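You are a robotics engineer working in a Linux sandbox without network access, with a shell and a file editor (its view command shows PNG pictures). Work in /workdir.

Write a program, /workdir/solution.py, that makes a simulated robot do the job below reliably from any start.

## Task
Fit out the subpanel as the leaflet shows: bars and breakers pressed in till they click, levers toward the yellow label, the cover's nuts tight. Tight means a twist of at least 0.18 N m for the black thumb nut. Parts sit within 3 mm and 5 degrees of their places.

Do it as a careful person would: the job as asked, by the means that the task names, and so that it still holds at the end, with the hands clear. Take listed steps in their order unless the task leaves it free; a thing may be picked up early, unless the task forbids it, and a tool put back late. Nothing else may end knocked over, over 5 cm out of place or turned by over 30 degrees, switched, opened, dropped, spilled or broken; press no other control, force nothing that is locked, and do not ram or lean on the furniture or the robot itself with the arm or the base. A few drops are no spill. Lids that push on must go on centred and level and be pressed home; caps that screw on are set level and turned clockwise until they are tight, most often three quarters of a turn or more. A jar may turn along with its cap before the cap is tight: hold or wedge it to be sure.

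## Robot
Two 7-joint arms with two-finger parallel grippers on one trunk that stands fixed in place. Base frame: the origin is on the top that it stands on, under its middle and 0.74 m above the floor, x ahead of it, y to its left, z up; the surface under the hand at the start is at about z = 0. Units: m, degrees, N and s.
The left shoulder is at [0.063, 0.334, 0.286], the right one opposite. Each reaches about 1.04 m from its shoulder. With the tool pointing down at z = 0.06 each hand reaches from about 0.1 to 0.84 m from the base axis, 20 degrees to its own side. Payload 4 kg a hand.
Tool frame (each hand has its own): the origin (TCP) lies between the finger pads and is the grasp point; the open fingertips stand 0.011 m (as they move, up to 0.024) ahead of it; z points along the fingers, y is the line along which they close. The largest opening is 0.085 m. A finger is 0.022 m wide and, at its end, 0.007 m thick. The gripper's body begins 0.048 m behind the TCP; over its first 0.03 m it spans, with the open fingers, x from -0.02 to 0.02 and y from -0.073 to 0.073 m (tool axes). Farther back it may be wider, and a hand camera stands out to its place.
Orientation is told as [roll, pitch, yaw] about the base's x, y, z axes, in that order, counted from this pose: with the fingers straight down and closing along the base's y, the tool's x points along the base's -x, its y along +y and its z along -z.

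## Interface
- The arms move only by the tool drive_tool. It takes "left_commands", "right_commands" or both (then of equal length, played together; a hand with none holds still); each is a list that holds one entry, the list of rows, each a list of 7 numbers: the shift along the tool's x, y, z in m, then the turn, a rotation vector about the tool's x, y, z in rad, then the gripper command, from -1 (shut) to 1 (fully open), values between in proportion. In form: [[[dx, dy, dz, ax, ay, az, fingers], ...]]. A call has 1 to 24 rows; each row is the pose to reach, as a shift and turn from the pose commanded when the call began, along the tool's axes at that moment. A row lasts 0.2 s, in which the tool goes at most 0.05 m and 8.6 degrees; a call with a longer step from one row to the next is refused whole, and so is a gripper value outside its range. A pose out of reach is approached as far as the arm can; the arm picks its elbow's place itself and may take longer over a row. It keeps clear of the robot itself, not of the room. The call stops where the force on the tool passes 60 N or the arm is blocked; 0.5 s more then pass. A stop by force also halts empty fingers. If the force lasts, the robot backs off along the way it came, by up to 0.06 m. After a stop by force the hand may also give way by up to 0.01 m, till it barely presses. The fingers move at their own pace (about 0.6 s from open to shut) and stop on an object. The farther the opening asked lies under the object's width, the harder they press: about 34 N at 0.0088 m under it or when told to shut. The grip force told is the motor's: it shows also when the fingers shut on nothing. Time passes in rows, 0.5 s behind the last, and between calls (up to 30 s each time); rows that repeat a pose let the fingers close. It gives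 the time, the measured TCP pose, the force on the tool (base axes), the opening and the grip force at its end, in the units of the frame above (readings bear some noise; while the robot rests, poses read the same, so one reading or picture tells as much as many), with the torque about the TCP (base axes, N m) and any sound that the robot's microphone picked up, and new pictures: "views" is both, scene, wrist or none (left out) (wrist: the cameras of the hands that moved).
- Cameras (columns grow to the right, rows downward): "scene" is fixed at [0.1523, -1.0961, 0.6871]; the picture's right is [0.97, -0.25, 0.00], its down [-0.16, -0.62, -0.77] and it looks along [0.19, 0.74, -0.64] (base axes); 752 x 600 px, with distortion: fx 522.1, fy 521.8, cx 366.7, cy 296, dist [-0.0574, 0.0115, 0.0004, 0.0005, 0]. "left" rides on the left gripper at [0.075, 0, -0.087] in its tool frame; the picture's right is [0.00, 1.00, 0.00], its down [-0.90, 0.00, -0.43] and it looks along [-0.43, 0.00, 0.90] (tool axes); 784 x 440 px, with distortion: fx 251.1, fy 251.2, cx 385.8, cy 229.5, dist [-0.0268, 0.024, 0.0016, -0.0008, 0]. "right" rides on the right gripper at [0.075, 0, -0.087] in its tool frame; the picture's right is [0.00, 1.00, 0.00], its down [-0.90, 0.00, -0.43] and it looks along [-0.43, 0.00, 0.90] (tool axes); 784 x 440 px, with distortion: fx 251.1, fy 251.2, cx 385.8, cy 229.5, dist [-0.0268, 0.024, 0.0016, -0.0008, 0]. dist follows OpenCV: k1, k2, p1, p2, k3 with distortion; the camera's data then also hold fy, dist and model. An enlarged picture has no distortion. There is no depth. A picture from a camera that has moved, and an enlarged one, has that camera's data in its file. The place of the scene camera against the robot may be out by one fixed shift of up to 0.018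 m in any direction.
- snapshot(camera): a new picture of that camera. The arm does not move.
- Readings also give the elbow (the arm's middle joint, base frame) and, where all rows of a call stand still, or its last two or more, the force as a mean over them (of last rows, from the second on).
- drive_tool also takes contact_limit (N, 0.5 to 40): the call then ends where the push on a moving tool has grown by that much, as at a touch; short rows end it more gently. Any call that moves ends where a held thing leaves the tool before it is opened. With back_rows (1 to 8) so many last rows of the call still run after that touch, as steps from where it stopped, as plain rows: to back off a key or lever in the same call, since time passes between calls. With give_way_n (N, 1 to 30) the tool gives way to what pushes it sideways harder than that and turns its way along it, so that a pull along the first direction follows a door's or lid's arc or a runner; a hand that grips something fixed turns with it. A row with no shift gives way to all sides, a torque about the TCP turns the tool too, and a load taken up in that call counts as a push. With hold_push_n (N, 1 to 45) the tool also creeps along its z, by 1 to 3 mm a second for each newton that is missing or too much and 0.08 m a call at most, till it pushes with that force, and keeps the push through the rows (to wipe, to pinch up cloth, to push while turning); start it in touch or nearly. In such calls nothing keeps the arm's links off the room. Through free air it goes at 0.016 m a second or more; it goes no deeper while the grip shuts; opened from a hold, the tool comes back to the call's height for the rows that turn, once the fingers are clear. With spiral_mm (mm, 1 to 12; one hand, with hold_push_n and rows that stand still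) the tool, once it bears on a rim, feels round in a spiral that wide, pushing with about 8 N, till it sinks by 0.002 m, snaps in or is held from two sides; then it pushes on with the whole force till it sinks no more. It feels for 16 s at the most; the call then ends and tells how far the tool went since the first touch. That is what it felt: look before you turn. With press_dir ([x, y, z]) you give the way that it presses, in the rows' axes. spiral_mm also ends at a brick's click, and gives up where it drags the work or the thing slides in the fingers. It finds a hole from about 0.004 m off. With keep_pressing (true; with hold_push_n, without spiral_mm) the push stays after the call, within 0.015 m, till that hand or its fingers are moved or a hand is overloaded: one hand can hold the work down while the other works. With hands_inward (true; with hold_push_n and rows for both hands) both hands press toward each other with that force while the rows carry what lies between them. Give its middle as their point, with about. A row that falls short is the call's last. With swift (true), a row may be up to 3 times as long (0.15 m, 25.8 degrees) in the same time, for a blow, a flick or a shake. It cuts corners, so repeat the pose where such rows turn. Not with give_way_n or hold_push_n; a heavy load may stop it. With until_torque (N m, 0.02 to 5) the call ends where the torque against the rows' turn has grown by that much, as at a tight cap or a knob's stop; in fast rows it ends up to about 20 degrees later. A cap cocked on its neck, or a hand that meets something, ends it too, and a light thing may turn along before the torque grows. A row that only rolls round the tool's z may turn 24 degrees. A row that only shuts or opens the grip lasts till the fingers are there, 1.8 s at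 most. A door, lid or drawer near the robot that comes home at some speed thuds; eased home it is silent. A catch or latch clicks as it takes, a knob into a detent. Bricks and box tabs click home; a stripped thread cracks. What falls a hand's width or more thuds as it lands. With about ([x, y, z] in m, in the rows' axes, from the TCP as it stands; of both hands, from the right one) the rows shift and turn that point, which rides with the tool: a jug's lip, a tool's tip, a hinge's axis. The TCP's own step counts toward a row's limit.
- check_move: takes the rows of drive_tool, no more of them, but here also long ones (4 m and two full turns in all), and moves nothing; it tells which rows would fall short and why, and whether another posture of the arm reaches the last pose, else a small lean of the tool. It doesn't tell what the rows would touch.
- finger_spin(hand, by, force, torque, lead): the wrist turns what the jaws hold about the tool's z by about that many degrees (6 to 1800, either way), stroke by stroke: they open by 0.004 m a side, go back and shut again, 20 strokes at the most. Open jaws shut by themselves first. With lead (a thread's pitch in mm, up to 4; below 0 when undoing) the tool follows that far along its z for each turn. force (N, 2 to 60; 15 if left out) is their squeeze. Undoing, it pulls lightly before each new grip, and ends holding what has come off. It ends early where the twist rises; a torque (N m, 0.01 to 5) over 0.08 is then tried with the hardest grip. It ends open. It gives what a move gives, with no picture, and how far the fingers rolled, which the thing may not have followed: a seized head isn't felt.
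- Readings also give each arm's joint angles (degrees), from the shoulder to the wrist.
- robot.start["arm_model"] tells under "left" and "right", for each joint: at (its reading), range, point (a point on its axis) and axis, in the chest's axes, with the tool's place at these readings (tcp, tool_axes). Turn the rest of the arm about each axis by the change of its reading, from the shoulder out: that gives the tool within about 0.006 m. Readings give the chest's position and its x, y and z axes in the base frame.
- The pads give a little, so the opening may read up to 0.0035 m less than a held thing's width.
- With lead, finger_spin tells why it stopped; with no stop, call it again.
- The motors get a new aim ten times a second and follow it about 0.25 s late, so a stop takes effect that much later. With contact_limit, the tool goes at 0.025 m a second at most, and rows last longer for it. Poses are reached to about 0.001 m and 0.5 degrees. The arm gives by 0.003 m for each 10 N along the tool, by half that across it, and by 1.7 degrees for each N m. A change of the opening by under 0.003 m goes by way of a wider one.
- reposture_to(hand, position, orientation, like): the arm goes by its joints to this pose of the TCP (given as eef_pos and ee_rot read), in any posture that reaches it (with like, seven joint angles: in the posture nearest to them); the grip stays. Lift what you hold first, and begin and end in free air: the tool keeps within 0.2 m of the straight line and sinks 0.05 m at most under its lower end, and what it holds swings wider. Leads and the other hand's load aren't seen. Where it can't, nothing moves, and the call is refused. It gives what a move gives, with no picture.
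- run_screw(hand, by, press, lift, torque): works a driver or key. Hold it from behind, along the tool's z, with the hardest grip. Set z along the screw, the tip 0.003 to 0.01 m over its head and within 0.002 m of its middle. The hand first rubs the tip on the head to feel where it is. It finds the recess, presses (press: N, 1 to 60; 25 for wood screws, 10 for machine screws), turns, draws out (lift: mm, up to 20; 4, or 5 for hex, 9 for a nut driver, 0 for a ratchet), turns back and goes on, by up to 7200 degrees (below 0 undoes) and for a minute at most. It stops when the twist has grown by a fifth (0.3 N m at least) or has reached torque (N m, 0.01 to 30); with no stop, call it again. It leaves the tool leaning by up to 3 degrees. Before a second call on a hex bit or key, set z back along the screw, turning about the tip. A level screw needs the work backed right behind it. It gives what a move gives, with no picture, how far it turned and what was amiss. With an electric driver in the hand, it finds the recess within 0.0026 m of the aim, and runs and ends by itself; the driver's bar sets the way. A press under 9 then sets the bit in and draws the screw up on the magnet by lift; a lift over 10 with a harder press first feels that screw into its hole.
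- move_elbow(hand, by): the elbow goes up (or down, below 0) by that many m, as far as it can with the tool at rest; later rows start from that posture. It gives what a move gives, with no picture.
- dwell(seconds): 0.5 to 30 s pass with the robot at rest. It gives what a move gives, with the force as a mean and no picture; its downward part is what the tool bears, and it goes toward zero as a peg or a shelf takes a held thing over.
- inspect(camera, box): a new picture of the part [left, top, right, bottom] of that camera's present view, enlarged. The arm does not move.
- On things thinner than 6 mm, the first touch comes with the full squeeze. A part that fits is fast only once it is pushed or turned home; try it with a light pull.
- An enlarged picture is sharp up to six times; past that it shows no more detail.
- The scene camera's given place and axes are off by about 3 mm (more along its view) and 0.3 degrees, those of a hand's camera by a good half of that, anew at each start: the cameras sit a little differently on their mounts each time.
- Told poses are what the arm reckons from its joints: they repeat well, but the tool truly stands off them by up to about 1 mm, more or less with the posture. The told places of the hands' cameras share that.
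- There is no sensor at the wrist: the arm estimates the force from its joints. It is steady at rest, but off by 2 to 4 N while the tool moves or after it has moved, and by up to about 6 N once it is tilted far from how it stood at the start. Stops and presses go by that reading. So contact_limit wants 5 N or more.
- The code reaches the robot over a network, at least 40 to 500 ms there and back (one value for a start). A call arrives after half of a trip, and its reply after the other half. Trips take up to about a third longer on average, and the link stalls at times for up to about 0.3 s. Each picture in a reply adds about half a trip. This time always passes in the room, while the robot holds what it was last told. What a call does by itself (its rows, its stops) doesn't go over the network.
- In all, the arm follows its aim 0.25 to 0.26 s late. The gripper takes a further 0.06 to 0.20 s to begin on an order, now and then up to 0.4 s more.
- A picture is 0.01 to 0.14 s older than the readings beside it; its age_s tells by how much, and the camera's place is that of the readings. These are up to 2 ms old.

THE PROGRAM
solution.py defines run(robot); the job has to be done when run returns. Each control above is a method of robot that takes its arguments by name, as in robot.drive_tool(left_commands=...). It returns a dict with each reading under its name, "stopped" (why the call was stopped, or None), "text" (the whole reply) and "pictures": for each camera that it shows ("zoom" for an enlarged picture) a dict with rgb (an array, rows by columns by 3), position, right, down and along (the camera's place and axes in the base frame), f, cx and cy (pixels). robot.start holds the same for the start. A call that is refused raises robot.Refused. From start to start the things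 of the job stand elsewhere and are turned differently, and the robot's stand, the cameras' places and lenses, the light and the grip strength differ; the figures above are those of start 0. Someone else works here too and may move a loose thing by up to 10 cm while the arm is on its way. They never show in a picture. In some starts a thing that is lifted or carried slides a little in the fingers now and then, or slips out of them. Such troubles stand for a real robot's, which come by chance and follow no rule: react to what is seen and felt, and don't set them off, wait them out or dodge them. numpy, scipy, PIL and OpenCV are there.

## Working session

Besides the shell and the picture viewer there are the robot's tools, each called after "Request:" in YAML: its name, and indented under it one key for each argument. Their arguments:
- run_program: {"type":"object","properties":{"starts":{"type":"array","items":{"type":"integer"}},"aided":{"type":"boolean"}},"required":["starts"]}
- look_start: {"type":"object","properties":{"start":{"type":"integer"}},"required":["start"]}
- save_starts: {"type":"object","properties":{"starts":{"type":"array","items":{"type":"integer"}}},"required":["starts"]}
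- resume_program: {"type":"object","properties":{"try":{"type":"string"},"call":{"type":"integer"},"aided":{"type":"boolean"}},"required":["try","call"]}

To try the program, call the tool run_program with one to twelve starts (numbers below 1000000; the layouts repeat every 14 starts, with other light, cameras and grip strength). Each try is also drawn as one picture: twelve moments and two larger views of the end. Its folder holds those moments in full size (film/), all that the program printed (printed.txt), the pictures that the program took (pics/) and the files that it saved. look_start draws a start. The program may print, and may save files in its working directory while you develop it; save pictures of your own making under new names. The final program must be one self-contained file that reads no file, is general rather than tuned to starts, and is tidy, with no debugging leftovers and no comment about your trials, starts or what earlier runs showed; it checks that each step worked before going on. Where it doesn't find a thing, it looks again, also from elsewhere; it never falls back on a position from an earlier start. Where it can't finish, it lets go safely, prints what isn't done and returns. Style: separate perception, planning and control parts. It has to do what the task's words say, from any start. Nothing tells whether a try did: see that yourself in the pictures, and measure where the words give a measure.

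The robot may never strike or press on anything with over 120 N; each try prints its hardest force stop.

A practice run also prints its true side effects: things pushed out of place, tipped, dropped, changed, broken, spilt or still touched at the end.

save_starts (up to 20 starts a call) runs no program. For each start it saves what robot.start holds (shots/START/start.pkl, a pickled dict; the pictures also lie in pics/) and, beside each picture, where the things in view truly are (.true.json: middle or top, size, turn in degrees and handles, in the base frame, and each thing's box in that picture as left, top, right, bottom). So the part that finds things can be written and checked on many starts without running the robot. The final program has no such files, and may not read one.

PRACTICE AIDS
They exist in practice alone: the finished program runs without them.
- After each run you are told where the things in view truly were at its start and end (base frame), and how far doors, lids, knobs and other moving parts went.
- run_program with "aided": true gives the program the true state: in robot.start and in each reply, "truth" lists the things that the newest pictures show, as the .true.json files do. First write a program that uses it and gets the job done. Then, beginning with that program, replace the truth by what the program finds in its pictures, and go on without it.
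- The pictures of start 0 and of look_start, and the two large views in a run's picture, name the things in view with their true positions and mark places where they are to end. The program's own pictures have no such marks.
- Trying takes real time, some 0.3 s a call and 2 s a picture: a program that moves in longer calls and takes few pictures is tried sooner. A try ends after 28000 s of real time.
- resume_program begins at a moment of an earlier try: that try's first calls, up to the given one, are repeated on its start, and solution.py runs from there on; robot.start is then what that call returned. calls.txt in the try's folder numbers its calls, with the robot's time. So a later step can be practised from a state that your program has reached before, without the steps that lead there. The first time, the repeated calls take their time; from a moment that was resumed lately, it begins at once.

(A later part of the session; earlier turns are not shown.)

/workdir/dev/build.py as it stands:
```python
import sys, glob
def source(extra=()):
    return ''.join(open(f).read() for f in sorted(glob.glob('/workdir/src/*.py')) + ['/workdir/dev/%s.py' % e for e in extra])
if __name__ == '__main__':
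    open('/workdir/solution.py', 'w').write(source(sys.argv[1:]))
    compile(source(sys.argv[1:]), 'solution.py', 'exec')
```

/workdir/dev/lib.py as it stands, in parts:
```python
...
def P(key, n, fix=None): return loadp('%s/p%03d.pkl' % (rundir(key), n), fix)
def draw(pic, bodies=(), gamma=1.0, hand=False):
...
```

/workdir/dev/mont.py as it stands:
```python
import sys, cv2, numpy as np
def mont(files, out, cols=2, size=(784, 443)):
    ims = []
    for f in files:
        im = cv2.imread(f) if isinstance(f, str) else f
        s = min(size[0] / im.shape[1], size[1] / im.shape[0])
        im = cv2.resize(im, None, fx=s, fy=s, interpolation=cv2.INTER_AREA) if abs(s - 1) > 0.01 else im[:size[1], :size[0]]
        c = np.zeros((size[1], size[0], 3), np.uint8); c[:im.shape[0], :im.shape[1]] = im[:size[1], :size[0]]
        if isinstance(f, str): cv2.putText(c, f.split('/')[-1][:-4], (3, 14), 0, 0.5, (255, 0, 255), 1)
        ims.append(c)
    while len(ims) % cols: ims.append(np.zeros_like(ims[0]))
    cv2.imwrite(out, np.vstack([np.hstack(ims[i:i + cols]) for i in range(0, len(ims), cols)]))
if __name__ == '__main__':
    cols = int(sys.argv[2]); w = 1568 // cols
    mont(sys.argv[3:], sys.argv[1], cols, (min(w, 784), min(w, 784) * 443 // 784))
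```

```bash
cd /workdir; cat /tmp/tf_out.txt | tail -40; grep -v "stopped:" runs/032_start16/printed.txt | grep -n -A22 DROPPING | cut -c1-200 | head -80; cat dev/v5.py dev/v21.py dev/v22.py
```

```text
0 housing 0.99 err 1.8 yaw 179.9 label 0.00 | leaflet 0.56 [ 0.672 -0.202  0.132] -86 5.2s
    [-0.87  0.38] grt0.96 grt0.87 cor1.00 grr0.89 rer0.84 yer0.89 blr0.91 rer0.81 blr0.90 yer0.90 whr0.91 grr0.93 tht0.92 tht0.94 20.9s
1 housing 0.97 err 0.9 yaw -179.9 label 1.00 | leaflet 0.82 [0.681 0.111 0.132] -90 4.8s
    [-0.46  0.78] grt0.94 grt0.90 cor0.99 grr0.88 rer0.84 yer0.94 blr0.90 rer0.89 blr0.85 yer0.93 whr0.66 (BAD dy -1 tilt 90/0 d 1.8) grr0.87 tht0.92 tht0.95 33.7s
2 housing 0.98 err 4.2 yaw -179.9 label 1.00 | leaflet 0.55 [0.674 0.192 0.132] -86 4.5s
    [-0.47  0.78] grt0.95 grt0.96 cor0.99 grr0.95 rer0.89 yer0.88 blr0.90 rer0.86 blr0.93 yer0.92 whr0.64 (BAD dy -1 tilt 90/0 d 4.7) grr0.88 tht0.94 tht0.81 32.0s
3 housing 0.99 err 2.2 yaw -179.7 label 0.00 | leaflet 0.57 [0.594 0.168 0.132] -90 4.4s
    [-0.41  0.84] grt0.96 grt0.96 cor0.99 grr0.93 rer0.94 yer0.91 blr0.94 rer0.84 blr0.92 yer0.89 whr0.70 grr0.87 tht0.95 tht0.92 32.5s
4 housing 0.94 err 1.4 yaw -179.9 label 0.30 | leaflet 0.73 [ 0.644 -0.202  0.132] -92 4.5s
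    [-0.81  0.43] grt0.97 grt0.98 cor1.00 grr0.85 rer0.91 yer0.88 blr0.93 rer0.92 blr0.95 yer0.93 whr0.90 grr0.93 tht0.94 tht0.88 22.5s
5 housing 0.98 err 2.1 yaw -179.5 label 0.00 | leaflet 0.67 [0.635 0.198 0.132] -88 4.3s
    [-0.41  0.84] grt0.94 cor0.99 grr0.95 rer0.91 yer0.95 blr0.94 rer0.90 blr0.96 yer0.89 whr0.58 grr0.90 tht0.95 tht0.91 EXTRA grommet [0.092 0.25  0.016] 0.93 33.7s
6 housing 0.98 err 1.1 yaw -179.7 label 0.00 | leaflet 0.77 [0.69  0.151 0.132] -92 4.7s
    [-0.46  0.78] grt0.96 grt0.93 cor1.00 grr0.92 rer0.92 yer0.85 blr0.88 rer0.91 blr0.94 yer0.79 whr0.64 grr0.81 tht0.89 tht0.91 28.5s
7 housing 0.96 err 1.3 yaw 179.8 label 1.00 | leaflet 0.72 [0.663 0.121 0.132] -84 5.5s
    [-0.47  0.78] grt0.96 grt0.95 cor0.99 grr0.89 rer0.79 yer0.90 blr0.92 rer0.86 blr0.94 yer0.95 whr0.74 grr0.86 tht0.88 (BAD dy 0 tilt 0/51 d 3.4) tht0.91 37.8s
8 housing 0.93 err 2.3 yaw 0.2 label 1.00 | leaflet 0.78 [0.682 0.103 0.132] -92 5.2s
    [-0.46  0.78] grt0.94 grt0.94 cor1.00 grr0.94 rer0.85 yer0.87 blr0.96 rer0.87 blr0.93 yer0.95 whr0.75 grr0.54 tht0.94 tht0.93 38.9s
9 housing 0.97 err 2.2 yaw -179.6 label 0.00 | leaflet 0.69 [0.681 0.172 0.132] -92 4.8s
    [-0.47  0.78] grt0.94 grt0.96 cor1.00 grr0.86 rer0.90 yer0.94 blr0.92 rer0.89 blr0.84 yer0.81 whr0.79 grr0.66 tht0.91 tht0.90 38.7s
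10 housing 0.97 err 1.3 yaw 0.2 label 0.00 | leaflet 0.71 [ 0.672 -0.182  0.132] -92 4.1s
    [-0.87  0.38] grt0.94 grt0.93 cor0.98 grr0.95 rer0.94 yer0.84 blr0.95 rer0.92 blr0.90 yer0.89 whr0.95 grr0.70 tht0.94 tht0.90 26.5s
11 housing 0.96 err 3.9 yaw 179.9 label 1.00 | leaflet 0.70 [0.671 0.118 0.132] -88 4.2s
    [-0.47  0.78] grt0.92 grt0.88 cor0.99 grr0.86 rer0.82 yer0.92 blr0.97 rer0.83 blr0.92 yer0.83 whr0.94 grr0.88 tht0.91 tht0.90 25.6s
12 housing 0.98 err 1.9 yaw 180.0 label 0.00 | leaflet 0.78 [0.675 0.117 0.132] -90 4.6s
    [-0.46  0.78] grt0.92 grt0.90 cor1.00 grr0.96 rer0.93 yer0.90 blr0.95 rer0.84 blr0.96 yer0.92 whr0.54 (BAD dy -0 tilt 90/0 d 3.3) grr0.87 tht0.94 tht0.93 32.0s
13 housing 0.98 err 1.8 yaw -179.8 label 0.00 | leaflet 0.54 [0.653 0.04  0.132] -88 4.9s
    [-0.58  0.66] grt0.97 grt0.96 cor0.98 grr0.94 rer0.93 yer0.81 blr0.90 rer0.81 blr0.85 yer0.81 whr0.96 grr0.80 tht0.94 tht0.86 30.8s
98: 444 c218 DROPPING step 5
99-blue breaker: it slipped out of the fingers
100- 450 c223 find p45  
101- 456 c226 find p46  
102- 468 c229 find p47  
103- 468 c229 fallen p47 [333.6 176.8 28.8 | -0.5 -0.2 -169.4] 0.92 (12.7s)
104- 468 c229 == blue breaker ('left', '[333.6 176.8 28.8 | -0.5 -0.2 -169.4]', 'seat', 'hold 0 cost 23') 
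105- 487 c232    resting p48 [333.6 176.2 30.9 | 0.3 -0.3 -169.4] d [0.2 0.6 2.1 | 0.8 -0.2 -0.0] 0.90 (2.9s)
106- 495 c235    closer p49 [333.2 176.0 31.4 | 0.2 -0.7 -169.5] d [0.4 0.1 0.5 | -0.2 -0.3 -0.0] 0.93 
107- 505 c241    picked w 49.9 (49.8) off [1.0 0.0 -0.0 | 0.0 0.0 0.0] (3.4s)
108- 507 c244    held p50 [0.0 -0.0 0.7 | -0.2 -1.3 -0.3] 0.90 
109- 507 c244    housing p50 [0.5 0.1 -0.0 | 0.0 -0.0 -0.0] 0.90 
110- 514 c247    held p51 [-0.1 -0.4 0.9 | -0.1 -1.1 -0.4] 0.84 
111- 514 c247    housing p51 [-0.0 0.3 -0.1 | -0.0 0.0 -0.1] 0.85 
112- 520 c251    press True at [-0.5 0.3 0.1 | 0.1 0.4 -0.0] 
113- 523 c254    housing p52 [0.3 -0.4 0.2 | 0.0 -0.0 -0.0] 0.89 
114- 523 c254    seat look p52 0.84 
115- 523 c254    in seat p52 [0.2 0.2 -0.2 | 0.2 -0.4 -0.4] 
116- 523 c254 == red breaker ('left', '[342.0 423.9 2.2 | 0.0 -0.0 -176.3]', 'seat', 'hold 0 cost 30') 
117- 532 c257    resting p53 [341.4 423.6 2.6 | 0.0 -0.0 -176.5] d [0.6 0.2 0.5 | 0.0 -0.0 -0.3] 0.94 
118- 539 c260    closer p54 [341.3 423.6 2.9 | 0.0 -0.2 -176.6] d [0.1 -0.1 0.3 | 0.0 -0.1 -0.0] 0.95 
119- 550 c266    picked w 49.9 (49.8) off [0.4 0.0 -0.1 | 0.0 0.0 0.0] 
120- 554 c269    held p55 [-0.6 -0.5 1.5 | 0.2 0.2 0.3] 0.94 
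--
144: 648 c322 DROPPING step 8
145-yellow breaker: it slipped out of the fingers
146- 654 c327 find p65  
147- 660 c330 find p66  
148- 667 c333 find p67  
149- 667 c333 fallen p67 [262.3 79.5 70.8 | -172.7 12.5 -75.4] 0.45 (18.8s)
150- 667 c333 == yellow breaker None (1.5s)
151-yellow breaker: none is in sight and within reach
152- 690 c336 find p68  
153- 697 c339 find p69  
154- 708 c342 find p70  
155- 708 c342 fallen p70 [468.9 139.2 93.8 | -131.4 -33.5 7.7] 0.51 (21.9s)
156- 708 c342 == yellow breaker ('left', '[468.9 139.2 93.8 | -131.4 -33.5 7.7]', 'relay [327.9 -20.7 37.5 | -90.0 0.0 -60.0]', 'hold 33 cost 105') (6.1s)
157- 741 c345    resting p71 [502.9 173.1 46.1 | -147.4 20.6 -171.1] d [5.6 26.4 62.1 | 81.4 9.4 -171.0] 0.65 (2.3s)
158- 741 c346    resting p72 [503.8 173.4 43.0 | -143.4 19.6 -173.0] d [0.3 1.9 2.6 | 4.7 1.8 1.0] 0.57 (2.2s)
159-yellow breaker: it lies otherwise than it seemed
160- 741 c346 == yellow breaker None (3.2s)
161-yellow breaker: none is in sight and within reach
162- 754 c349 find p73  
163- 761 c352 find p74  
164- 767 c355 find p75  
165- 767 c355 fallen p75 None (11.9s)
166- 782 c358 find p76  
from lib import *
def load(key, n):
    f='%s/p%03d.pkl' % (rundir(key), n); d=pickle.load(open(f,'rb')); p=loadp(f); s=d['state']
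    T=Table(); T.housing=Thing(HOUSING,s['housing']); T.leaflet=Thing(LEAFLET,s['leaflet']); T.span=s['span']
    for kind,o in STEPS[:s['done']]: T.housing.shape=T.housing.shape.joined(kind.shape,np.array(o)*MM)
    T.parts=[Thing(globals()[k].shape,q,globals()[k]) for k,q in s['parts']]
    return p,T,s
if __name__=='__main__':
  for n in (85,86,88,89):
    p,T,s=load('029_start72',n); part=[t for t in T.parts if t.kind is NUT][0]; others=T.bodies([part])
    px=p.project(carry(part.pose,NUT.patches.mean(0)))
    print(n, fmt(part.pose))
    for rest in NUT.rests:
        t=part_on_ray(p,NUT,px,[rest],others); print('   ', fmt(t.pose), '%.2f col %.2f'%(t.score, colour_agreement(p,NUT,t.pose,others)))
    flip=part.pose@shift(z=14.25*MM)@turn('y',180)@shift(z=-14.25*MM)
    t=seen_again(p,Thing(NUT.shape,flip,NUT),others); print('  flip', fmt(t.pose), '%.2f col %.2f'%(t.score, colour_agreement(p,NUT,t.pose,others)))
from lib import *
ims = []
for key, ns in (('031_start14', (15, 19, 20)), ('031_start21', (12, 13, 14, 15, 19, 20, 21, 22, 23))):
    for n in ns: ims.append(draw(P(key, n)))
rows = [np.hstack([cv2.resize(i, (588, 330), interpolation=cv2.INTER_AREA) for i in ims[k:k+3]]) for k in range(0, 12, 3)]
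cv2.imwrite('/tmp/a.png', np.vstack(rows))
from v5 import *
ims = []
for key, n, kind in (('031_start3', 13, GROUND_BAR), ('031_start21', 19, GROUND_BAR), ('031_start21', 20, GROUND_BAR), ('031_start3', 30, NEUTRAL_BAR), ('031_start3', 31, NEUTRAL_BAR), ('031_start14', 41, NEUTRAL_BAR)):
    p, T, s = load(key, n); part = [t for t in T.parts if t.kind is kind][0]; others = T.bodies([part])
    r = refit_resting(p, part, others); print(key, n, fmt(r.pose), '%.2f' % r.score, 'col %.2f' % colour_agreement(p, kind, r.pose, others))
    ims.append(draw(p, [(kind.shape, r.pose)]))
mont(ims, '/tmp/a.png', 2)
```

```bash
cd /workdir; grep -v "stopped:" runs/032_start3/printed.txt | grep -n -A26 DROPPING | cut -c1-180 | head -100
```

```text
55: 235 c108 DROPPING step 2
56-green breaker: it slipped out of the fingers
57- 241 c113 find p24  
58- 248 c116 find p25  
59- 254 c119 find p26  
60- 254 c119 fallen p26 [347.0 296.6 29.5 | 0.3 -0.7 -90.3] 0.92 (28.3s)
61- 254 c119 == green breaker ('left', '[347.0 296.6 29.5 | 0.3 -0.7 -90.3]', 'seat', 'hold 0 cost 17') 
62- 286 c122    resting p27 [347.0 296.9 30.1 | -0.0 -0.6 -90.2] d [-0.3 -0.1 0.6 | -0.3 0.1 0.1] 0.94 (2.9s)
63- 294 c125    closer p28 [347.0 296.9 30.0 | 0.0 -0.5 -90.2] d [0.0 -0.0 -0.1 | 0.0 0.1 0.1] 0.95 
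64- 305 c131    picked w 50.0 (49.8) off [-0.2 0.0 1.0 | 0.0 0.0 0.0] (3.4s)
65- 306 c134    held p29 [0.0 -0.4 0.2 | 0.0 -1.0 -0.1] 0.89 
66- 306 c134    housing p29 [0.3 0.8 -0.2 | 0.0 0.1 0.0] 0.95 
67- 313 c137    held p30 [0.4 -0.1 0.2 | 0.1 -0.3 -0.1] 0.87 
68- 313 c137    housing p30 [0.5 -0.0 0.3 | -0.0 0.0 -0.0] 0.89 
69- 320 c141    press True at [-0.3 -0.0 -0.1 | 0.1 -0.1 -0.1] 
70- 323 c144    housing p31 [-0.0 -0.2 -0.2 | -0.0 0.0 0.0] 0.91 
71- 323 c144    seat look p31 0.93 
72- 323 c144    in seat p31 [0.0 0.1 -0.3 | 0.0 -0.5 -0.2] 
73- 323 c144 == red breaker ('left', '[399.7 749.6 0.5 | -0.0 -0.0 7.4]', 'seat', 'hold 0 cost 19') 
74- 328 c147    resting p32 [399.1 749.9 -1.2 | 0.0 -0.0 7.6] d [-0.6 0.3 -1.8 | 0.0 -0.0 0.2] 0.83 
75- 335 c150    closer p33 [399.2 749.8 -1.2 | 0.0 -0.1 7.8] d [0.0 -0.1 -0.0 | 0.0 -0.0 0.2] 0.91 
76- 346 c156    picked w 50.0 (49.8) off [-0.3 0.0 -0.1 | 0.0 0.0 0.0] 
77- 350 c159    held p34 [0.4 -0.2 1.8 | -0.1 -1.1 -0.2] 0.93 
78- 350 c159    housing p34 [-0.6 -0.0 -0.1 | 0.0 0.0 -0.0] 0.94 
79- 359 c164    held p35 [0.1 -0.3 1.6 | -0.1 -0.8 -0.3] 0.94 
80- 359 c164    housing p35 [0.4 0.2 0.3 | 0.0 0.0 -0.0] 0.89 
81- 366 c168    press True at [-0.8 0.4 -0.3 | 0.1 0.1 0.0] 
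--
118: 536 c260 DROPPING step 6
119-red breaker: it slipped out of the fingers
120- 541 c265 find p52  
121- 548 c268 find p53  (1.3s)
122- 560 c271 find p54  
123- 560 c271 fallen p54 [344.8 183.0 29.9 | -0.3 -0.1 -90.7] 0.94 (21.1s)
124- 560 c271 == red breaker ('left', '[344.8 183.0 29.9 | -0.3 -0.1 -90.7]', 'seat', 'hold 0 cost 20') 
125- 588 c274    resting p55 [345.1 183.4 30.1 | -0.1 0.7 -90.6] d [-0.4 0.3 0.2 | 0.2 0.8 0.1] 0.90 (2.8s)
126- 597 c277    closer p56 [345.2 183.5 30.1 | -0.1 0.9 -90.6] d [-0.2 0.1 -0.0 | -0.0 0.2 0.0] 0.88 
127- 607 c283    picked w 50.0 (49.8) off [-0.3 0.0 -0.1 | 0.0 0.0 0.0] (3.3s)
128- 609 c286    held p57 [-0.1 0.2 2.0 | -0.0 -1.1 0.3] 0.92 
129- 609 c286    housing p57 [0.1 -0.1 -0.1 | -0.0 -0.1 0.0] 0.93 
130- 618 c291    held p58 [-0.1 0.1 1.9 | 0.0 -1.0 0.3] 0.85 
131- 618 c291    housing p58 [-0.2 0.3 0.1 | 0.0 -0.0 -0.0] 0.88 
132- 624 c295    press True at [1.0 -0.1 -0.3 | 0.1 -0.2 -0.1] 
133- 627 c298    housing p59 [0.5 -0.1 0.1 | -0.0 0.0 0.0] 0.91 
134- 627 c298    seat look p59 0.96 
135- 627 c298    in seat p59 [0.0 0.1 -0.1 | 0.0 0.2 0.1] 
136- 627 c298 == blue breaker ('left', '[95.8 520.6 0.7 | 0.0 -0.0 68.5]', 'relay [149.0 73.5 0.0 | 0.0 0.0 -90.0]', 'hold 6 cost 48') (1.4s)
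137- 638 c302    resting p60 [95.4 519.8 -1.5 | 0.0 0.0 68.7] d [-1.0 0.1 -2.2 | 0.0 0.0 0.1] 0.94 
138- 644 c305    closer p61 [95.3 519.7 -1.3 | 0.0 0.1 68.3] d [-0.1 -0.0 0.2 | 0.0 0.0 -0.4] 0.92 
139- 655 c311    picked w 74.8 (75.0) off [-0.1 0.0 0.8 | 0.0 0.0 0.0] 
140- 665 c316    held p62 [-0.7 -0.4 -0.2 | -0.1 0.1 -0.0] 0.87 
141- 679 c322 == blue breaker ('left', '[149.0 73.5 0.0 | 0.0 0.0 -90.0]', 'seat', 'hold 0 cost 23') 
142- 681 c325    resting p63 [148.6 72.8 -1.7 | 0.0 0.0 -89.8] d [0.7 -0.4 -1.7 | 0.0 0.0 0.2] 0.84 
143- 688 c328    closer p64 [148.5 72.8 -1.6 | -0.0 0.2 -89.7] d [-0.0 -0.0 0.0 | -0.0 0.1 0.1] 0.86 
144- 697 c332    picked w 50.0 (49.8) off [-0.4 0.0 0.1 | 0.0 0.0 0.0] 
--
200: 971 c475 DROPPING step 11
201-cover: it slipped out of the fingers
202- 976 c480 find p91  
203- 984 c483 find p92  
204- 991 c486 find p93  (1.1s)
205- 991 c486 fallen p93 [345.7 221.1 70.6 | 0.1 -0.1 89.0] 0.91 (97.4s)
206- 991 c486 == cover ('right', '[345.7 221.1 70.6 | 0.1 -0.1 89.0]', 'seat', 'hold 0 cost 3') 
207-1024 c489    resting p94 [346.2 220.5 70.7 | 0.3 0.0 88.9] d [-0.6 -0.6 0.1 | 0.2 0.1 -0.1] 0.87 (12.1s)
208-1040 c492    closer p95 [346.2 220.5 71.0 | 0.2 -0.2 88.9] d [0.0 0.0 0.3 | -0.1 -0.2 0.0] 0.86 (1.3s)
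209-1052 c498    picked w 11.9 (11.0) off [0.3 0.0 0.3 | 0.0 0.0 0.0] (13.7s)
210-1053 c501    held p96 [-1.4 -0.7 -0.8 | -0.0 -0.0 -0.1] 0.86 
211-1053 c501    housing p96 [0.7 0.1 0.3 | -0.0 0.0 0.1] 0.81 
212-1060 c506    held p97 [-1.5 -0.8 -0.8 | -0.1 0.0 -0.1] 0.92 
213-1060 c506    housing p97 [0.3 0.5 0.3 | 0.0 0.0 -0.1] 0.72 
214-1072 c511    press True at [1.3 -0.1 -1.7 | 0.1 -0.3 -0.4] 
215-1075 c514    housing p98 [-0.0 -0.1 -0.1 | 0.0 -0.0 -0.1] 0.94 
216-1075 c514    seat look p98 0.94 
217-1075 c514    in seat p98 [0.4 0.0 -1.0 | 0.3 -0.1 -0.4] 
218-1075 c514 == thumb nut ('left', '[188.8 608.8 1.6 | -0.0 0.0 -5.4]', 'seat', 'hold 2 cost 27') (2.8s)
219-1090 c519    resting p99 [189.1 609.3 2.2 | -0.0 -0.0 -10.8] d [0.2 0.5 0.6 | -0.0 -0.0 -5.4] 0.94 
220-1097 c522    closer p100 [189.2 609.5 2.8 | -0.0 -0.0 -11.2] d [0.1 0.2 0.5 | -0.0 -0.0 -5.4] 0.92 
221-1105 c526    picked w 25.9 (26.0) off [-0.4 0.0 0.6 | 0.0 0.0 0.0] 
222-1110 c529    held p101 [-0.4 0.0 -0.1 | -0.0 -0.3 0.0] 0.87 
223-1110 c529    housing p101 [-1.3 0.1 -0.4 | 0.0 0.0 -0.1] 0.75 
224-1116 c534    held p102 [-0.1 -0.1 -0.0 | 0.0 -0.1 0.0] 0.87 
225-1116 c534    housing p102 [0.1 0.1 0.6 | 0.0 -0.0 -0.1] 0.75 
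226-1123 c539    press True at [0.5 -0.5 7.2 | -0.0 0.0 0.4] 
```

```bash
cd /workdir; cat src/30_find.py src/17_kinds.py; grep -h "heard: [a-zA-Z]" runs/032_start*/printed.txt | grep -v "heard: None" | sed 's/stopped in row.*| heard/| heard/' | cut -c1-150 | head -60
```

```text
# ======================================================================================================================
# Perception: finding the things
# ======================================================================================================================

LEAST_SCORE = 0.42


class TopView:
    """The table from straight above, sharp at one level, pieced together from pictures."""

    CELL = 0.003

    def __init__(self, pictures, level, x=(-0.06, 0.72), y=(-0.9, 0.9)):
        self.pictures = pictures
        self.points = np.stack(np.broadcast_arrays(np.arange(*x, self.CELL)[None], np.arange(*y, self.CELL)[:, None], level), -1)
        self.pixels = [p.project(self.points) for p in pictures]
        slant = np.stack([np.where(p.holds(pixels) & (sample(p.shown([]).astype(np.uint8), pixels) == 0),
                                   np.linalg.norm(self.points - p.eye, axis=2) / (p.eye[2] - level), np.inf)
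                          for p, pixels in zip(pictures, self.pixels)])
        self.source, self.seen = slant.argmin(0), slant.min(0) < 2

    def of(self, feature):
        """The map of a feature, which is a function of a picture."""
        layers = np.stack([sample(feature(p), pixels) for p, pixels in zip(self.pictures, self.pixels)])
        return np.take_along_axis(layers, self.source[None], 0)[0]

    def slabs(self, feature, length, width, yaws=range(0, 180, 4), flanks=((0, 1), (0, -1), (1, 0), (-1, 0)), without=()):
        """Poses of the rectangles in which a feature stands most clearly higher than on their flanks."""
        seen = self.seen & (self.of(lambda p: p.shown(without).astype(np.uint8)) == 0)
        layers = np.dstack([self.of(feature) * seen, seen]).astype(np.float32)
        side = int(math.hypot(*seen.shape))
        cells, rim = np.maximum(np.round((np.array([length, width]) - 0.004) / self.CELL), 1).astype(int), 4
        found = []
        for yaw in yaws:
            warp = cv2.getRotationMatrix2D((seen.shape[1] / 2, seen.shape[0] / 2), yaw, 1)
            warp[:, 2] += (side - np.array(seen.shape[::-1])) / 2
            turned = cv2.warpAffine(layers, warp, (side, side))

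            def mean(size, least_seen):
                total = cv2.blur(turned, tuple(size.tolist()))
                return np.where(total[..., 1] > least_seen, total[..., 0] / np.maximum(total[..., 1], 0.01), np.nan)

            around = [mean(np.array([rim, cells[1]]), 0.2), mean(np.array([cells[0], rim]), 0.2)]
            inside, steps = mean(cells, 0.6), []
            for flank in flanks:
                offset = np.array(flank) * ((cells + rim) // 2 + 2)
                steps.append(inside - np.roll(around[abs(flank[1])], -offset[::-1], (0, 1)))
            steps = np.clip(np.nan_to_num(steps), -0.1, 0.8)
            score = cv2.blur((steps.min(0) + steps.mean(0)).astype(np.float32), (3, 3))
            for _ in range(3):
                _, best, _, peak = cv2.minMaxLoc(score)
                cv2.circle(score, peak, 15, -1, -1)
                x, y = cv2.invertAffineTransform(warp) @ (*peak, 1) * self.CELL + self.points[0, 0, :2]
                found.append((best, standing(x, y, 0, yaw)))
        poses = []
        for _, pose in sorted(found, key=lambda f: -f[0]):
            if all(distance(pose, p) > 0.03 for p in poses):
                poses.append(pose)
        return poses[:4]


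def paleness(picture):
    return np.clip(picture.coolness, 0, 0.5)


def darkness(picture):
    return -np.log(picture.smooth[..., 2] + np.float32(25))


def best_views(pictures, point, count):
    """The pictures that show the point from most nearly above."""
    showing = [p for p in pictures if p.holds(p.project(point), 12)]
    return sorted(showing, key=lambda p: np.linalg.norm((p.eye - point)[:2]))[:count]


def settle_on(pictures, shape, guesses, others=(), reach=10, turn_reach=6):
    """The best fit near any of the guesses for something that rests on the table or on a tray."""
    grid = twists(x=(reach, 2), y=(reach, 2), rz=(turn_reach, min(turn_reach, math.degrees(0.002 / shape.radius))))
    fits = sorted((vote(pictures, shape, guess, grid, others) for guess in guesses), key=lambda f: -f.score)
    fits = [refine(pictures, shape, fit.pose, spreads(4, 4, 1.5, 0.1, 0.1, 6), others) for fit in fits[:2]]
    return max(fits, key=lambda f: f.score, default=Fit(np.eye(4), 0.0))


def find_large(pictures, shape, guesses):
    """The best fit in the two nearest views; as two cameras need not agree, it is judged in each view alone."""
    fits = [settle_on(best_views(pictures, guess[:3, 3], 2), shape, [guess], reach=16, turn_reach=4) for guess in guesses]
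    best = max(fits, key=lambda f: f.score)
    alone = [settle_on([picture], shape, [best.pose], turn_reach=1) for picture in best_views(pictures, best.pose[:3, 3], 2)]
    return Fit(best.pose, max([best.score, sum(fit.score for fit in alone) / 2]))


def find_housing(pictures, shape=HOUSING):
    """By its grey box or its dark row of slots. Which way round it stands is left open."""
    guesses = TopView(pictures, 0.06).slabs(paleness, 0.31, 0.194) + TopView(pictures, 0.034).slabs(darkness, 0.2115, 0.086)
    if shape is not HOUSING:
        guesses += [guess @ turn('z', 180) for guess in guesses]
    return find_large(pictures, shape, guesses)


def label_evidence(pictures, pose):
    """Above zero where the yellow label is on the front wall of the housing so posed, below where it is on the back."""
    evidence = 0.0
    for side in (1, -1):
        points = carry(pose, np.array([(x, -97.3 * side, z) for x in range(-40, 41, 5) for z in range(38, 56, 3)]) * MM)
        shares = []
        for picture in pictures:
            pixels, facing = picture.project(points), -side * unit(picture.eye - points.mean(0)) @ pose[:3, 1]
            if facing > 0.15 and picture.holds(pixels).all():
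                column, row = np.round(pixels).astype(int).T
                if not picture.shown([])[row, column].any():
                    red, green, blue = picture.logs[:, row, column]
                    shares.append(np.mean((green - blue > 0.65) & (red - green < 0.6 * (green - blue))))
        evidence += side * (max(shares, default=0.3) - 0.3)
    return evidence


def find_leaflet(pictures, known):
    """By the pale strip along its lower edge."""
    view = TopView(pictures, 0.008, x=(0.42, 0.67), y=(-0.6, 0.6))
    strip = view.slabs(paleness, 0.42, 0.02, range(-114, -64, 2), ((0, -1),), known)[0]
    pose = leaflet_pose(*carry(strip, (0, -0.007, 0))[:2], yaw_of(strip))
    return Fit(pose, settle_on(pictures, LEAFLET, [pose], known, reach=14, turn_reach=3).score)


def colour_agreement(picture, kind, pose, others):
    """How well the black and the telling colour of a part, so posed, match those in the picture.

    A nut's outline is much the same either way round, so black seen in the place of brass, or the reverse, weighs heavily.
    """
    pixels_per_mm = picture.focal[0] * MM / np.linalg.norm(picture.eye - pose[:3, 3])
    corners, step = picture.project(carry(pose, kind.shape.corners)), max(1, round(1.2 * pixels_per_mm))
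    low, high = (np.clip(v, 0, picture.size - 1).astype(int) for v in (corners.min(0) - 4 * step, corners.max(0) + 4 * step))
    column, row = np.meshgrid(*(np.arange(a, b + 1, step) for a, b in zip(low, high)))
    rays = picture.rays(np.stack([column, row], -1))
    depth, material = (v.reshape(row.shape) for v in cast([(kind.shape, pose)], picture.eye, rays))
    other_depth = cast([*others, *picture.hand], picture.eye, rays)[0].reshape(row.shape)
    counted = np.isinf(other_depth) | (depth < other_depth)
    agreement = []
    for colour in {kind.mark, 'black'} & {MATERIALS[m] for m in kind.shape.material} & set(picture.colours):
        expected, found = (material == MATERIALS.index(colour)) & counted, picture.colours[colour][row, column] & counted
        possible = np.isfinite(depth) if colour == 'pale' else expected
        shares = [(a & (cv2.dilate(b.astype(np.uint8), None) > 0)).sum() / (a.sum() + 5) for a, b in ((expected, found), (found, possible))]
        agreement.append(np.prod(shares))
    swapped = 0
    for expected, found in itertools.permutations(('black', 'brass')) if kind is NUT else ():
        core = cv2.erode(((material == MATERIALS.index(expected)) & counted).astype(np.uint8), None) > 0
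        swapped += (core & picture.colours[found][row, column]).sum() / (np.isfinite(depth).sum() + 5)
    return float(np.mean(agreement)) * math.exp(-8 * swapped)


def judged(picture, kind, fit, others):
    return Thing(kind.shape, fit.pose, kind, fit.score ** 0.65 * colour_agreement(picture, kind, fit.pose, others) ** 0.35)


def in_plain_view(picture, point, others):
    clear = cast([*others, *picture.hand], picture.eye, unit(point - picture.eye)[None])[0][0] > np.linalg.norm(point - picture.eye)
    return clear and picture.holds(picture.project(point), 25)


def seen_again(picture, part, others):
    """The part as another picture shows it near its place."""
    return judged(picture, part.kind, settle_on([picture], part.shape, [part.pose], others), others)


def along_bar(picture, part, others):
    """A bar looks much the same when it is shifted by the spacing of its screws: the best of these places."""
    if part.kind not in (GROUND_BAR, NEUTRAL_BAR):
        return part
    poses = (part.pose @ shift(x=i * SCREW_SPACING * MM) for i in range(-3, 4))
    fits = (refine([picture], part.shape, pose, spreads(2, 2, 1.5, 0.1, 0.1, 2), others) for pose in poses)
    return max((judged(picture, part.kind, fit, others) for fit in fits), key=lambda thing: thing.score)


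def part_on_ray(picture, kind, pixel, rests, others, level=0.002):
    """The best fit of a part that has a patch of its telling colour at this pixel."""
    found = []
    for rest, first in itertools.product(rests, (0, 180)):
        span = 360 // len(kind.turns) if abs(rest[2, 2]) > 0.99 else 360
        if first >= span:
            continue
        guesses = []
        for patch, yaw in itertools.product(kind.patches, range(first, min(first + 180, span), 20)):
            pose = standing(0, 0, level, yaw) @ rest
            centre = carry(pose, patch)
            guesses.append(shift(*(picture.on_level(pixel, centre[2])[0] - centre)) @ pose)
        fit = settle_on([picture], kind.shape, guesses, others, reach=min(12, kind.shape.radius / MM / 4), turn_reach=10)
        found.append(along_bar(picture, judged(picture, kind, fit, others), others))
    return max(found, key=lambda t: t.score)


def blobs(picture, colour, others):
    """The middles of the patches of a colour that have a part's size and that no known thing explains."""
    pixels_per_mm = picture.focal[0] * MM / (picture.eye[2] - 0.03)
    mask = (picture.colours[colour] & ~picture.shown(others)).astype(np.uint8)
    outlines = cv2.findContours(mask, cv2.RETR_LIST, cv2.CHAIN_APPROX_SIMPLE)[0]
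    cv2.drawContours(mask, [hole for hole in outlines if cv2.contourArea(hole) < 400 * pixels_per_mm ** 2], -1, 1, cv2.FILLED)
    size = cv2.getStructuringElement(cv2.MORPH_ELLIPSE, (round(6 * pixels_per_mm) | 1,) * 2)
    mask = cv2.morphologyEx(mask, cv2.MORPH_OPEN if colour in ('black', 'dim') else cv2.MORPH_CLOSE, size)
    least, most = {'black': (200, 3000), 'dim': (400, 900), 'green': (35, 6000)}.get(colour, (150, 6000))
    for contour in cv2.findContours(mask, cv2.RETR_EXTERNAL, cv2.CHAIN_APPROX_SIMPLE)[0]:
        moments = cv2.moments(cv2.convexHull(contour))
        if moments['m00'] > 0:
            pixel = np.array([moments['m10'], moments['m01']]) / moments['m00']
            spot = picture.on_level(pixel, 0.03)[0]
            area = moments['m00'] * (((spot - picture.eye) @ picture.pose[:3, 2]) / picture.focal[0] / MM) ** 2
            if least < area < most and picture.holds(pixel, 8):
                yield pixel


def find_parts(pictures, wanted, table):
    """The wanted parts (a list of kinds) that show in the pictures besides the things known."""
    found, known = [], table.bodies()

    def keep(candidates):
        for part in sorted(candidates, key=lambda t: -t.score):
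            alone = all(t.shape.gap(carry(inverse(t.pose), [part.middle]))[0] > 0.008 for t in found)
            if part.score > LEAST_SCORE and alone and sum(t.kind is part.kind for t in found) < wanted.count(part.kind):
                found.append(part)
                known.append((part.shape, part.pose))

    def explained(picture, pixel, candidates):
        bodies = [(t.shape, t.pose) for t in candidates if t.score > 0.8]
        return np.isfinite(cast(bodies, picture.eye, picture.rays(pixel))[0][0])

    if COVER in wanted:
        guesses = TopView(pictures, 0.007, y=table.span).slabs(darkness, 0.207, 0.052, without=known)
        fit = find_large(pictures, COVER.shape, [shift(z=0.003) @ guess for guess in guesses])
        keep([Thing(COVER.shape, fit.pose, COVER, fit.score)])
    for colour in ('green', 'blue', 'red', 'yellow', 'black', 'pale'):
        kinds = [kind for kind in dict.fromkeys(wanted) if kind.mark == colour]
        if not kinds:
            continue
        if colour == 'pale':
            hiding = [body for body in known if body[0] is not COVER.shape]
            slabs = TopView(pictures, 0.018, y=table.span).slabs(paleness, 0.106, 0.014, range(0, 180, 6), without=hiding)
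            seeds = [(p, p.project(spot)) for spot in (s[:3, 3] + 0.018 * UP for s in slabs) for p in best_views(pictures, spot, 2)]
        else:
            shades = itertools.product(pictures, ('black', 'dim') if colour == 'black' else (colour,))
            seeds = [(p, pixel) for p, shade in shades for pixel in blobs(p, shade, known) if table.holds(p.on_level(pixel, 0.03)[0])]
        candidates = []
        for picture, pixel in sorted(seeds, key=lambda seed: seed[0].rays(seed[1])[0, 2]):
            if not explained(picture, pixel, candidates):
                parts = [part_on_ray(picture, kind, pixel, kind.rests[:1], known) for kind in kinds]
                if max(t.score for t in parts) < 0.8:
                    tumbled = max((part_on_ray(picture, kind, pixel, kind.rests[1:], known) for kind in kinds), key=lambda t: t.score)
                    tumbled.score -= 0.08
                    parts.append(tumbled)
                candidates.append(max(parts, key=lambda t: t.score))
        keep(candidates)
    return found


def find_span(pictures):
    """Where the table ends to the right and to the left: between these ends the rows of the top view are bright."""
    view = TopView(pictures, 0.0, x=(0.12, 0.54))
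    y, profile = view.points[:, 0, 1], np.percentile(view.of(lambda p: p.smooth[..., 1]), 88, axis=1)
    bright = np.clip(profile / np.median(profile[np.abs(y) < 0.25]) - 0.62, -0.15, 0.15) * (view.seen.mean(1) > 0.7)
    middle = max(y[np.abs(y) < 0.35], key=lambda middle: bright[np.abs(y - middle) < TABLE_WIDTH / 2].sum())
    return middle - TABLE_WIDTH / 2, middle + TABLE_WIDTH / 2


def find_room(pictures, table):
    """Places on the bare wood, or under loose parts: x, y and how far the wood reaches around each."""
    view = TopView(pictures, 0.0, x=(0.05, 0.62), y=table.span)
    wood = cv2.medianBlur((np.abs(view.of(lambda p: p.coolness) - 0.03) < 0.26).astype(np.uint8), 9) > 0
    vacant = view.of(lambda p: p.shown([(t.shape, t.pose) for t in table.parts if t.kind is not COVER]).astype(np.uint8)) > 0
    room = cv2.distanceTransform(np.pad((wood | vacant) & view.seen, 1).astype(np.uint8), cv2.DIST_L2, 5)[1:-1, 1:-1]
    return np.dstack([view.points[..., :2], room * view.CELL])[::3, ::3].reshape(-1, 3)


# A grip closes along the thing's y, turned by `facing`, on faces `width` apart; the fingertips pass `centre` by `bite`.
Grip = collections.namedtuple('Grip', 'centre facing width bite')
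ALONG_X, ALONG_Y, ALONG_Z = turn('z', 90), np.eye(4), turn('x', -90)


class Kind:
    """What is known of a sort of part beforehand. Lengths are given in millimetres.

    `mark` is the colour that gives it away and `patches` are where that shows. `grips` serve for fitting it and
    `spare_grips` for moving it about. `tumbles` are the turns from upright in which it can lie, in groups: the later
    the group, the more trips it can take to right it. `turns` are those in which it fits its seat. It begins to engage
    `lead_in` over its seat, and is lowered that far `aside` of its neighbour.
    """

    def __init__(self, name, shape, mark, patches, grips, spare_grips=(), tumbles=(), turns=(0, 180), clicks=False,
                 lead_in=0, aside=0, thread=0):
        self.name, self.shape, self.mark, self.turns, self.clicks = name, shape, mark, turns, clicks
        self.patches, self.lead_in, self.aside, self.thread = np.array(patches) * MM, lead_in * MM, aside * MM, thread * MM
        self.grips, self.spare_grips = ([Grip(np.array(c) * MM, facing, w * MM, b * MM) for c, facing, w, b in group]
                                        for group in (grips, spare_grips))
        self.rest_groups = [[self.resting(turn(*tumble)) for tumble in group] for group in ([('x', 0)], *tumbles)]
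        self.rests = sum(self.rest_groups, [])

    def resting(self, pose):
        middle = carry(pose, self.shape.middle)
        return shift(-middle[0], -middle[1], -carry(pose, self.shape.points)[:, 2].min()) @ pose

    def rest_of(self, pose):
        """The rest that is most like the way a part so posed lies."""
        return max(self.rests, key=lambda rest: rest[2, :3] @ pose[2, :3] + 2 * rest[2, 2] * pose[2, 2] - rest[2, 2] ** 2)

    def better_rests(self, rest):
        return sum(itertools.takewhile(lambda group: not any(other is rest for other in group), self.rest_groups), [])

    def nearest_alike(self, pose, earlier):
        """Of the poses in which the part looks the same as in this one, the nearest to an earlier pose."""
        alike = (pose @ turn('z', degrees) for degrees in (range(360) if self.thread else self.turns))
        return min(alike, key=lambda other: angle_between(other, earlier))


def breaker_kind(colour, poles=1):
    across = 24.5 + (poles - 1) * SLOT_PITCH
    return Kind(f'{colour} breaker', breaker_shape(colour, poles), colour, [(0, -3, 50)], [((0, 0, 48), ALONG_Y, 49.8, 7)],
                [((0, 0, 42), ALONG_X, across, 10), ((0, 0, 22), ALONG_X, across, 8), ((0, 0, 22), ALONG_Y, 75, 8)],
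                [[('y', 90), ('y', -90), ('x', 90), ('x', -90)]], turns=(0,), clicks=True, lead_in=9, aside=1.5)


def bar_kind(name, patches, *materials):
    return Kind(name, bar_shape(*materials), materials[0], [(x, 0, 14) for x in patches], [((0, 0, 19.9), ALONG_Y, 8.4, 2.5)],
                [((x, 0, z), *grip) for z, *grip in ((9, ALONG_Y, 14, 4), (12, ALONG_Z, 24, 3)) for x in (0, -30, 30)],
                [[('y', 90), ('y', -90)], [('x', 90)]], clicks=True, lead_in=5)


RED, YELLOW, BLUE, DOUBLE = breaker_kind('red'), breaker_kind('yellow'), breaker_kind('blue'), breaker_kind('green', 2)
GROUND_BAR = bar_kind('green bar', (-50, 0, 50), 'green', 'copper', 'steel')
NEUTRAL_BAR = bar_kind('white bar', (0,), 'pale', 'pale', 'shade')
GROMMET = Kind('grommet', grommet_shape(), 'black', [(0, 0, 15)], [((0, 0, 22), ALONG_X, 15, 6.5)], [((0, 0, 17), ALONG_Y, 40, 6)],
               [[('y', 90), ('x', 90), ('x', -90)], [('x', 180)]], lead_in=31)
NUT = Kind('thumb nut', nut_shape(), 'black', [(0, 0, 14)], [((0, 0, 14), turn('z', yaw), 26, 3) for yaw in range(0, 180, 15)], (),
           [[('y', 51)], [('y', 90)], [('y', 180)]], turns=range(0, 360, 30), lead_in=13, thread=6)
COVER = Kind('cover', cover_shape(), 'plate', [(0, 0, 3)], [((0, y, 12), ALONG_Y, 11, 6) for y in (-61, 61)], lead_in=24)
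THREAD_PITCH, TABLE_LEVEL, TABLE_WIDTH = 1 * MM, -0.5 * MM, 1.245

# The leaflet's steps: each part with its seat in the housing's frame (millimetres).
ROW = (RED, YELLOW, BLUE, RED, BLUE, YELLOW)
STEPS = [(GROUND_BAR, (0, -66.1, 32)), (NEUTRAL_BAR, (0, 66.1, 32)), (DOUBLE, (-3 * SLOT_PITCH, 0, 30)),
         *((kind, ((i - 1.5) * SLOT_PITCH, 0, 30)) for i, kind in enumerate(ROW)),
         (GROMMET, (-153.1, 0, 41)), (GROMMET, (153.1, 0, 41)), (COVER, (0, 0, 71.8)),
         *((NUT, (x, y, 75)) for x, y in STUDS)]


class Thing:
    """Something on the table, where it was last seen. One that is `askew` need not lie flat, nor on the table itself."""

    def __init__(self, shape, pose, kind=None, score=0.0, askew=False):
        self.shape, self.pose, self.kind, self.score, self.askew = shape, pose, kind, score, askew

    @property
    def middle(self):
        return carry(self.pose, self.shape.middle)

    @property
    def corners(self):
        return carry(self.pose, self.shape.corners)

    @property
    def level(self):
        return carry(self.pose, self.shape.points)[:, 2].min()


class Table:
    """All that has been seen. Until the leaflet is found, a slope across the whole table stands in for it."""

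    def __init__(self):
        self.housing, self.parts, self.span, self.room = None, [], (-0.9, 0.9), np.empty((0, 3))
        self.mast = Thing(MAST_FOOT, np.eye(4))
        self.leaflet = Thing(Shape([box('white', 2000, (0, 328), (-2, 0))], 50), leaflet_pose(0.48, 0, -90))

    def holds(self, point):
        return 0.02 < point[0] < 0.64 and self.span[0] < point[1] < self.span[1]

    def things(self, without=()):
        return [t for t in (self.housing, self.leaflet, self.mast, *self.parts) if t is not None and t not in without]

    def bodies(self, without=()):
        return [(t.shape, t.pose) for t in self.things(without)]
 137 c59      drive_tool 8 stopped: | heard: snap | F [0.3, -0.5, 1.3] z 72.9 w 8.7 
 233 c102      drive_tool 8 stopped: | heard: snap | F [0.3, 0.4, 0.2] z 73.3 w 8.7 
 324 c148      drive_tool 8 stopped: | heard: snap | F [-0.1, 0.7, -3.8] z 92.0 w 49.9 
 374 c177      drive_tool 8 stopped: | heard: snap | F [-0.8, 0.4, 1.5] z 92.1 w 49.9 
 417 c203      drive_tool 8 stopped: | heard: snap | F [0.5, -0.6, -2.7] z 92.4 w 49.9 
 445 c219      drive_tool  stopped: None | heard: thud | F [0.2, 0.3, 0.4] z 192.2 w 62.1 
 520 c251      drive_tool 8 stopped: | heard: snap | F [1.1, -1.7, -2.4] z 92.9 w 49.9 
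 568 c277      drive_tool 8 stopped: | heard: snap | F [-3.1, -2.7, -1.6] z 92.4 w 49.9 
 617 c304      drive_tool 8 stopped: | heard: snap | F [0.2, -1.6, -1.2] z 92.3 w 49.9 
 968 c430      drive_tool  stopped: None | heard: pop | F [2.3, 7.3, -1.0] z 61.5 w 81.2 
 140 c60      drive_tool 8 stopped: | heard: snap | F [-0.2, -1.4, -4.5] z 72.7 w 8.9 
 205 c91      drive_tool 8 stopped: | heard: snap | F [0.4, -1.5, -0.2] z 73.8 w 8.9 
 302 c130      drive_tool  stopped: None | heard: snap | F [-1.1, -1.0, 1.5] z 92.6 w 50.0 
 305 c131      drive_tool  stopped: None | heard: pop | F [0.1, 0.9, -3.5] z 194.6 w 50.0 
 320 c141      drive_tool 8 stopped: | heard: snap | F [-0.6, 1.1, -2.9] z 92.7 w 50.0 
 366 c168      drive_tool 8 stopped: | heard: snap | F [0.3, -1.7, -2.9] z 92.8 w 50.0 
 410 c195      drive_tool 8 stopped: | heard: snap | F [2.1, 1.3, -2.4] z 92.7 w 50.0 
 460 c221      drive_tool 8 stopped: | heard: snap | F [0.4, -3.2, -4.1] z 92.7 w 50.0 
 605 c282      drive_tool  stopped: None | heard: snap | F [-0.8, 0.9, 0.3] z 92.7 w 50.0 
 607 c283      drive_tool  stopped: None | heard: pop | F [-1.1, -1.1, -1.0] z 192.3 w 50.0 
 624 c295      drive_tool 8 stopped: | heard: snap | F [0.1, -2.6, -3.5] z 92.8 w 50.0 
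 715 c343      drive_tool 8 stopped: | heard: snap | F [1.2, 2.7, -2.1] z 92.6 w 50.0 
 762 c370      drive_tool 8 stopped: | heard: snap | F [1.3, -2.1, 0.3] z 92.7 w 50.0 
 328 c126      drive_tool  stopped: None | heard: thud | F [-1.2, 0.1, 0.2] z 172.1 w 20.0 
```

```bash
cd /workdir/dev; cat > v25.py <<'E'
from lib import *
ims = []
for key, ns in (('032_start16', (65, 66, 67)), ('032_start41', (26, 27, 28))):
    for n in ns: ims.append(draw(P(key, n)))
rows = [np.hstack([cv2.resize(i, (660, 370), interpolation=cv2.INTER_AREA) for i in ims[k:k+3]]) for k in range(0, 6, 3)]
cv2.imwrite('/tmp/a.png', np.vstack(rows))
E
python3 v25.py; grep -v "stopped:" ../runs/032_start41/printed.txt | grep -n -B8 -A6 DROPPING | cut -c1-200
```

```text
45- 253 c92    resting p21 [318.2 199.9 53.7 | -108.4 90.0 -138.3] d [1.3 0.2 -0.3 | -0.1 0.0 -0.0] 0.97 
46- 261 c95    closer p22 [318.6 199.7 54.3 | 165.4 90.0 135.7] d [-0.5 0.0 0.5 | -0.2 0.0 0.0] 0.77 
47- 273 c101    picked w 14.1 (14.0) off [0.8 -0.0 -0.0 | 0.0 0.0 0.0] (1.1s)
48- 282 c105    held p23 [0.1 0.4 0.1 | 0.0 -0.1 0.3] 0.96 
49- 297 c111 == green bar ('left', '[410.0 -31.5 0.0 | 0.0 0.0 -90.0]', 'seat', 'hold 0 cost 10') 
50- 303 c114    resting p24 [410.3 -29.7 -2.9 | 0.0 -0.0 -89.8] d [-1.8 0.3 -2.9 | 0.0 -0.0 0.2] 0.85 
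51- 311 c117    closer p25 [410.2 -30.7 -1.1 | 0.0 -0.1 -89.8] d [1.0 -0.1 1.8 | 0.0 -0.1 0.0] 0.89 
52- 323 c123    picked w 8.8 (8.4) off [0.3 0.0 0.6 | 0.0 0.0 0.0] (1.3s)
53: 326 c125 DROPPING step 0
54-green bar: it slipped out of the fingers
55- 333 c130 find p26  
56- 340 c133 find p27  
57- 346 c136 find p28  
58- 346 c136 fallen p28 None 
59- 350 c139 find p29  
```

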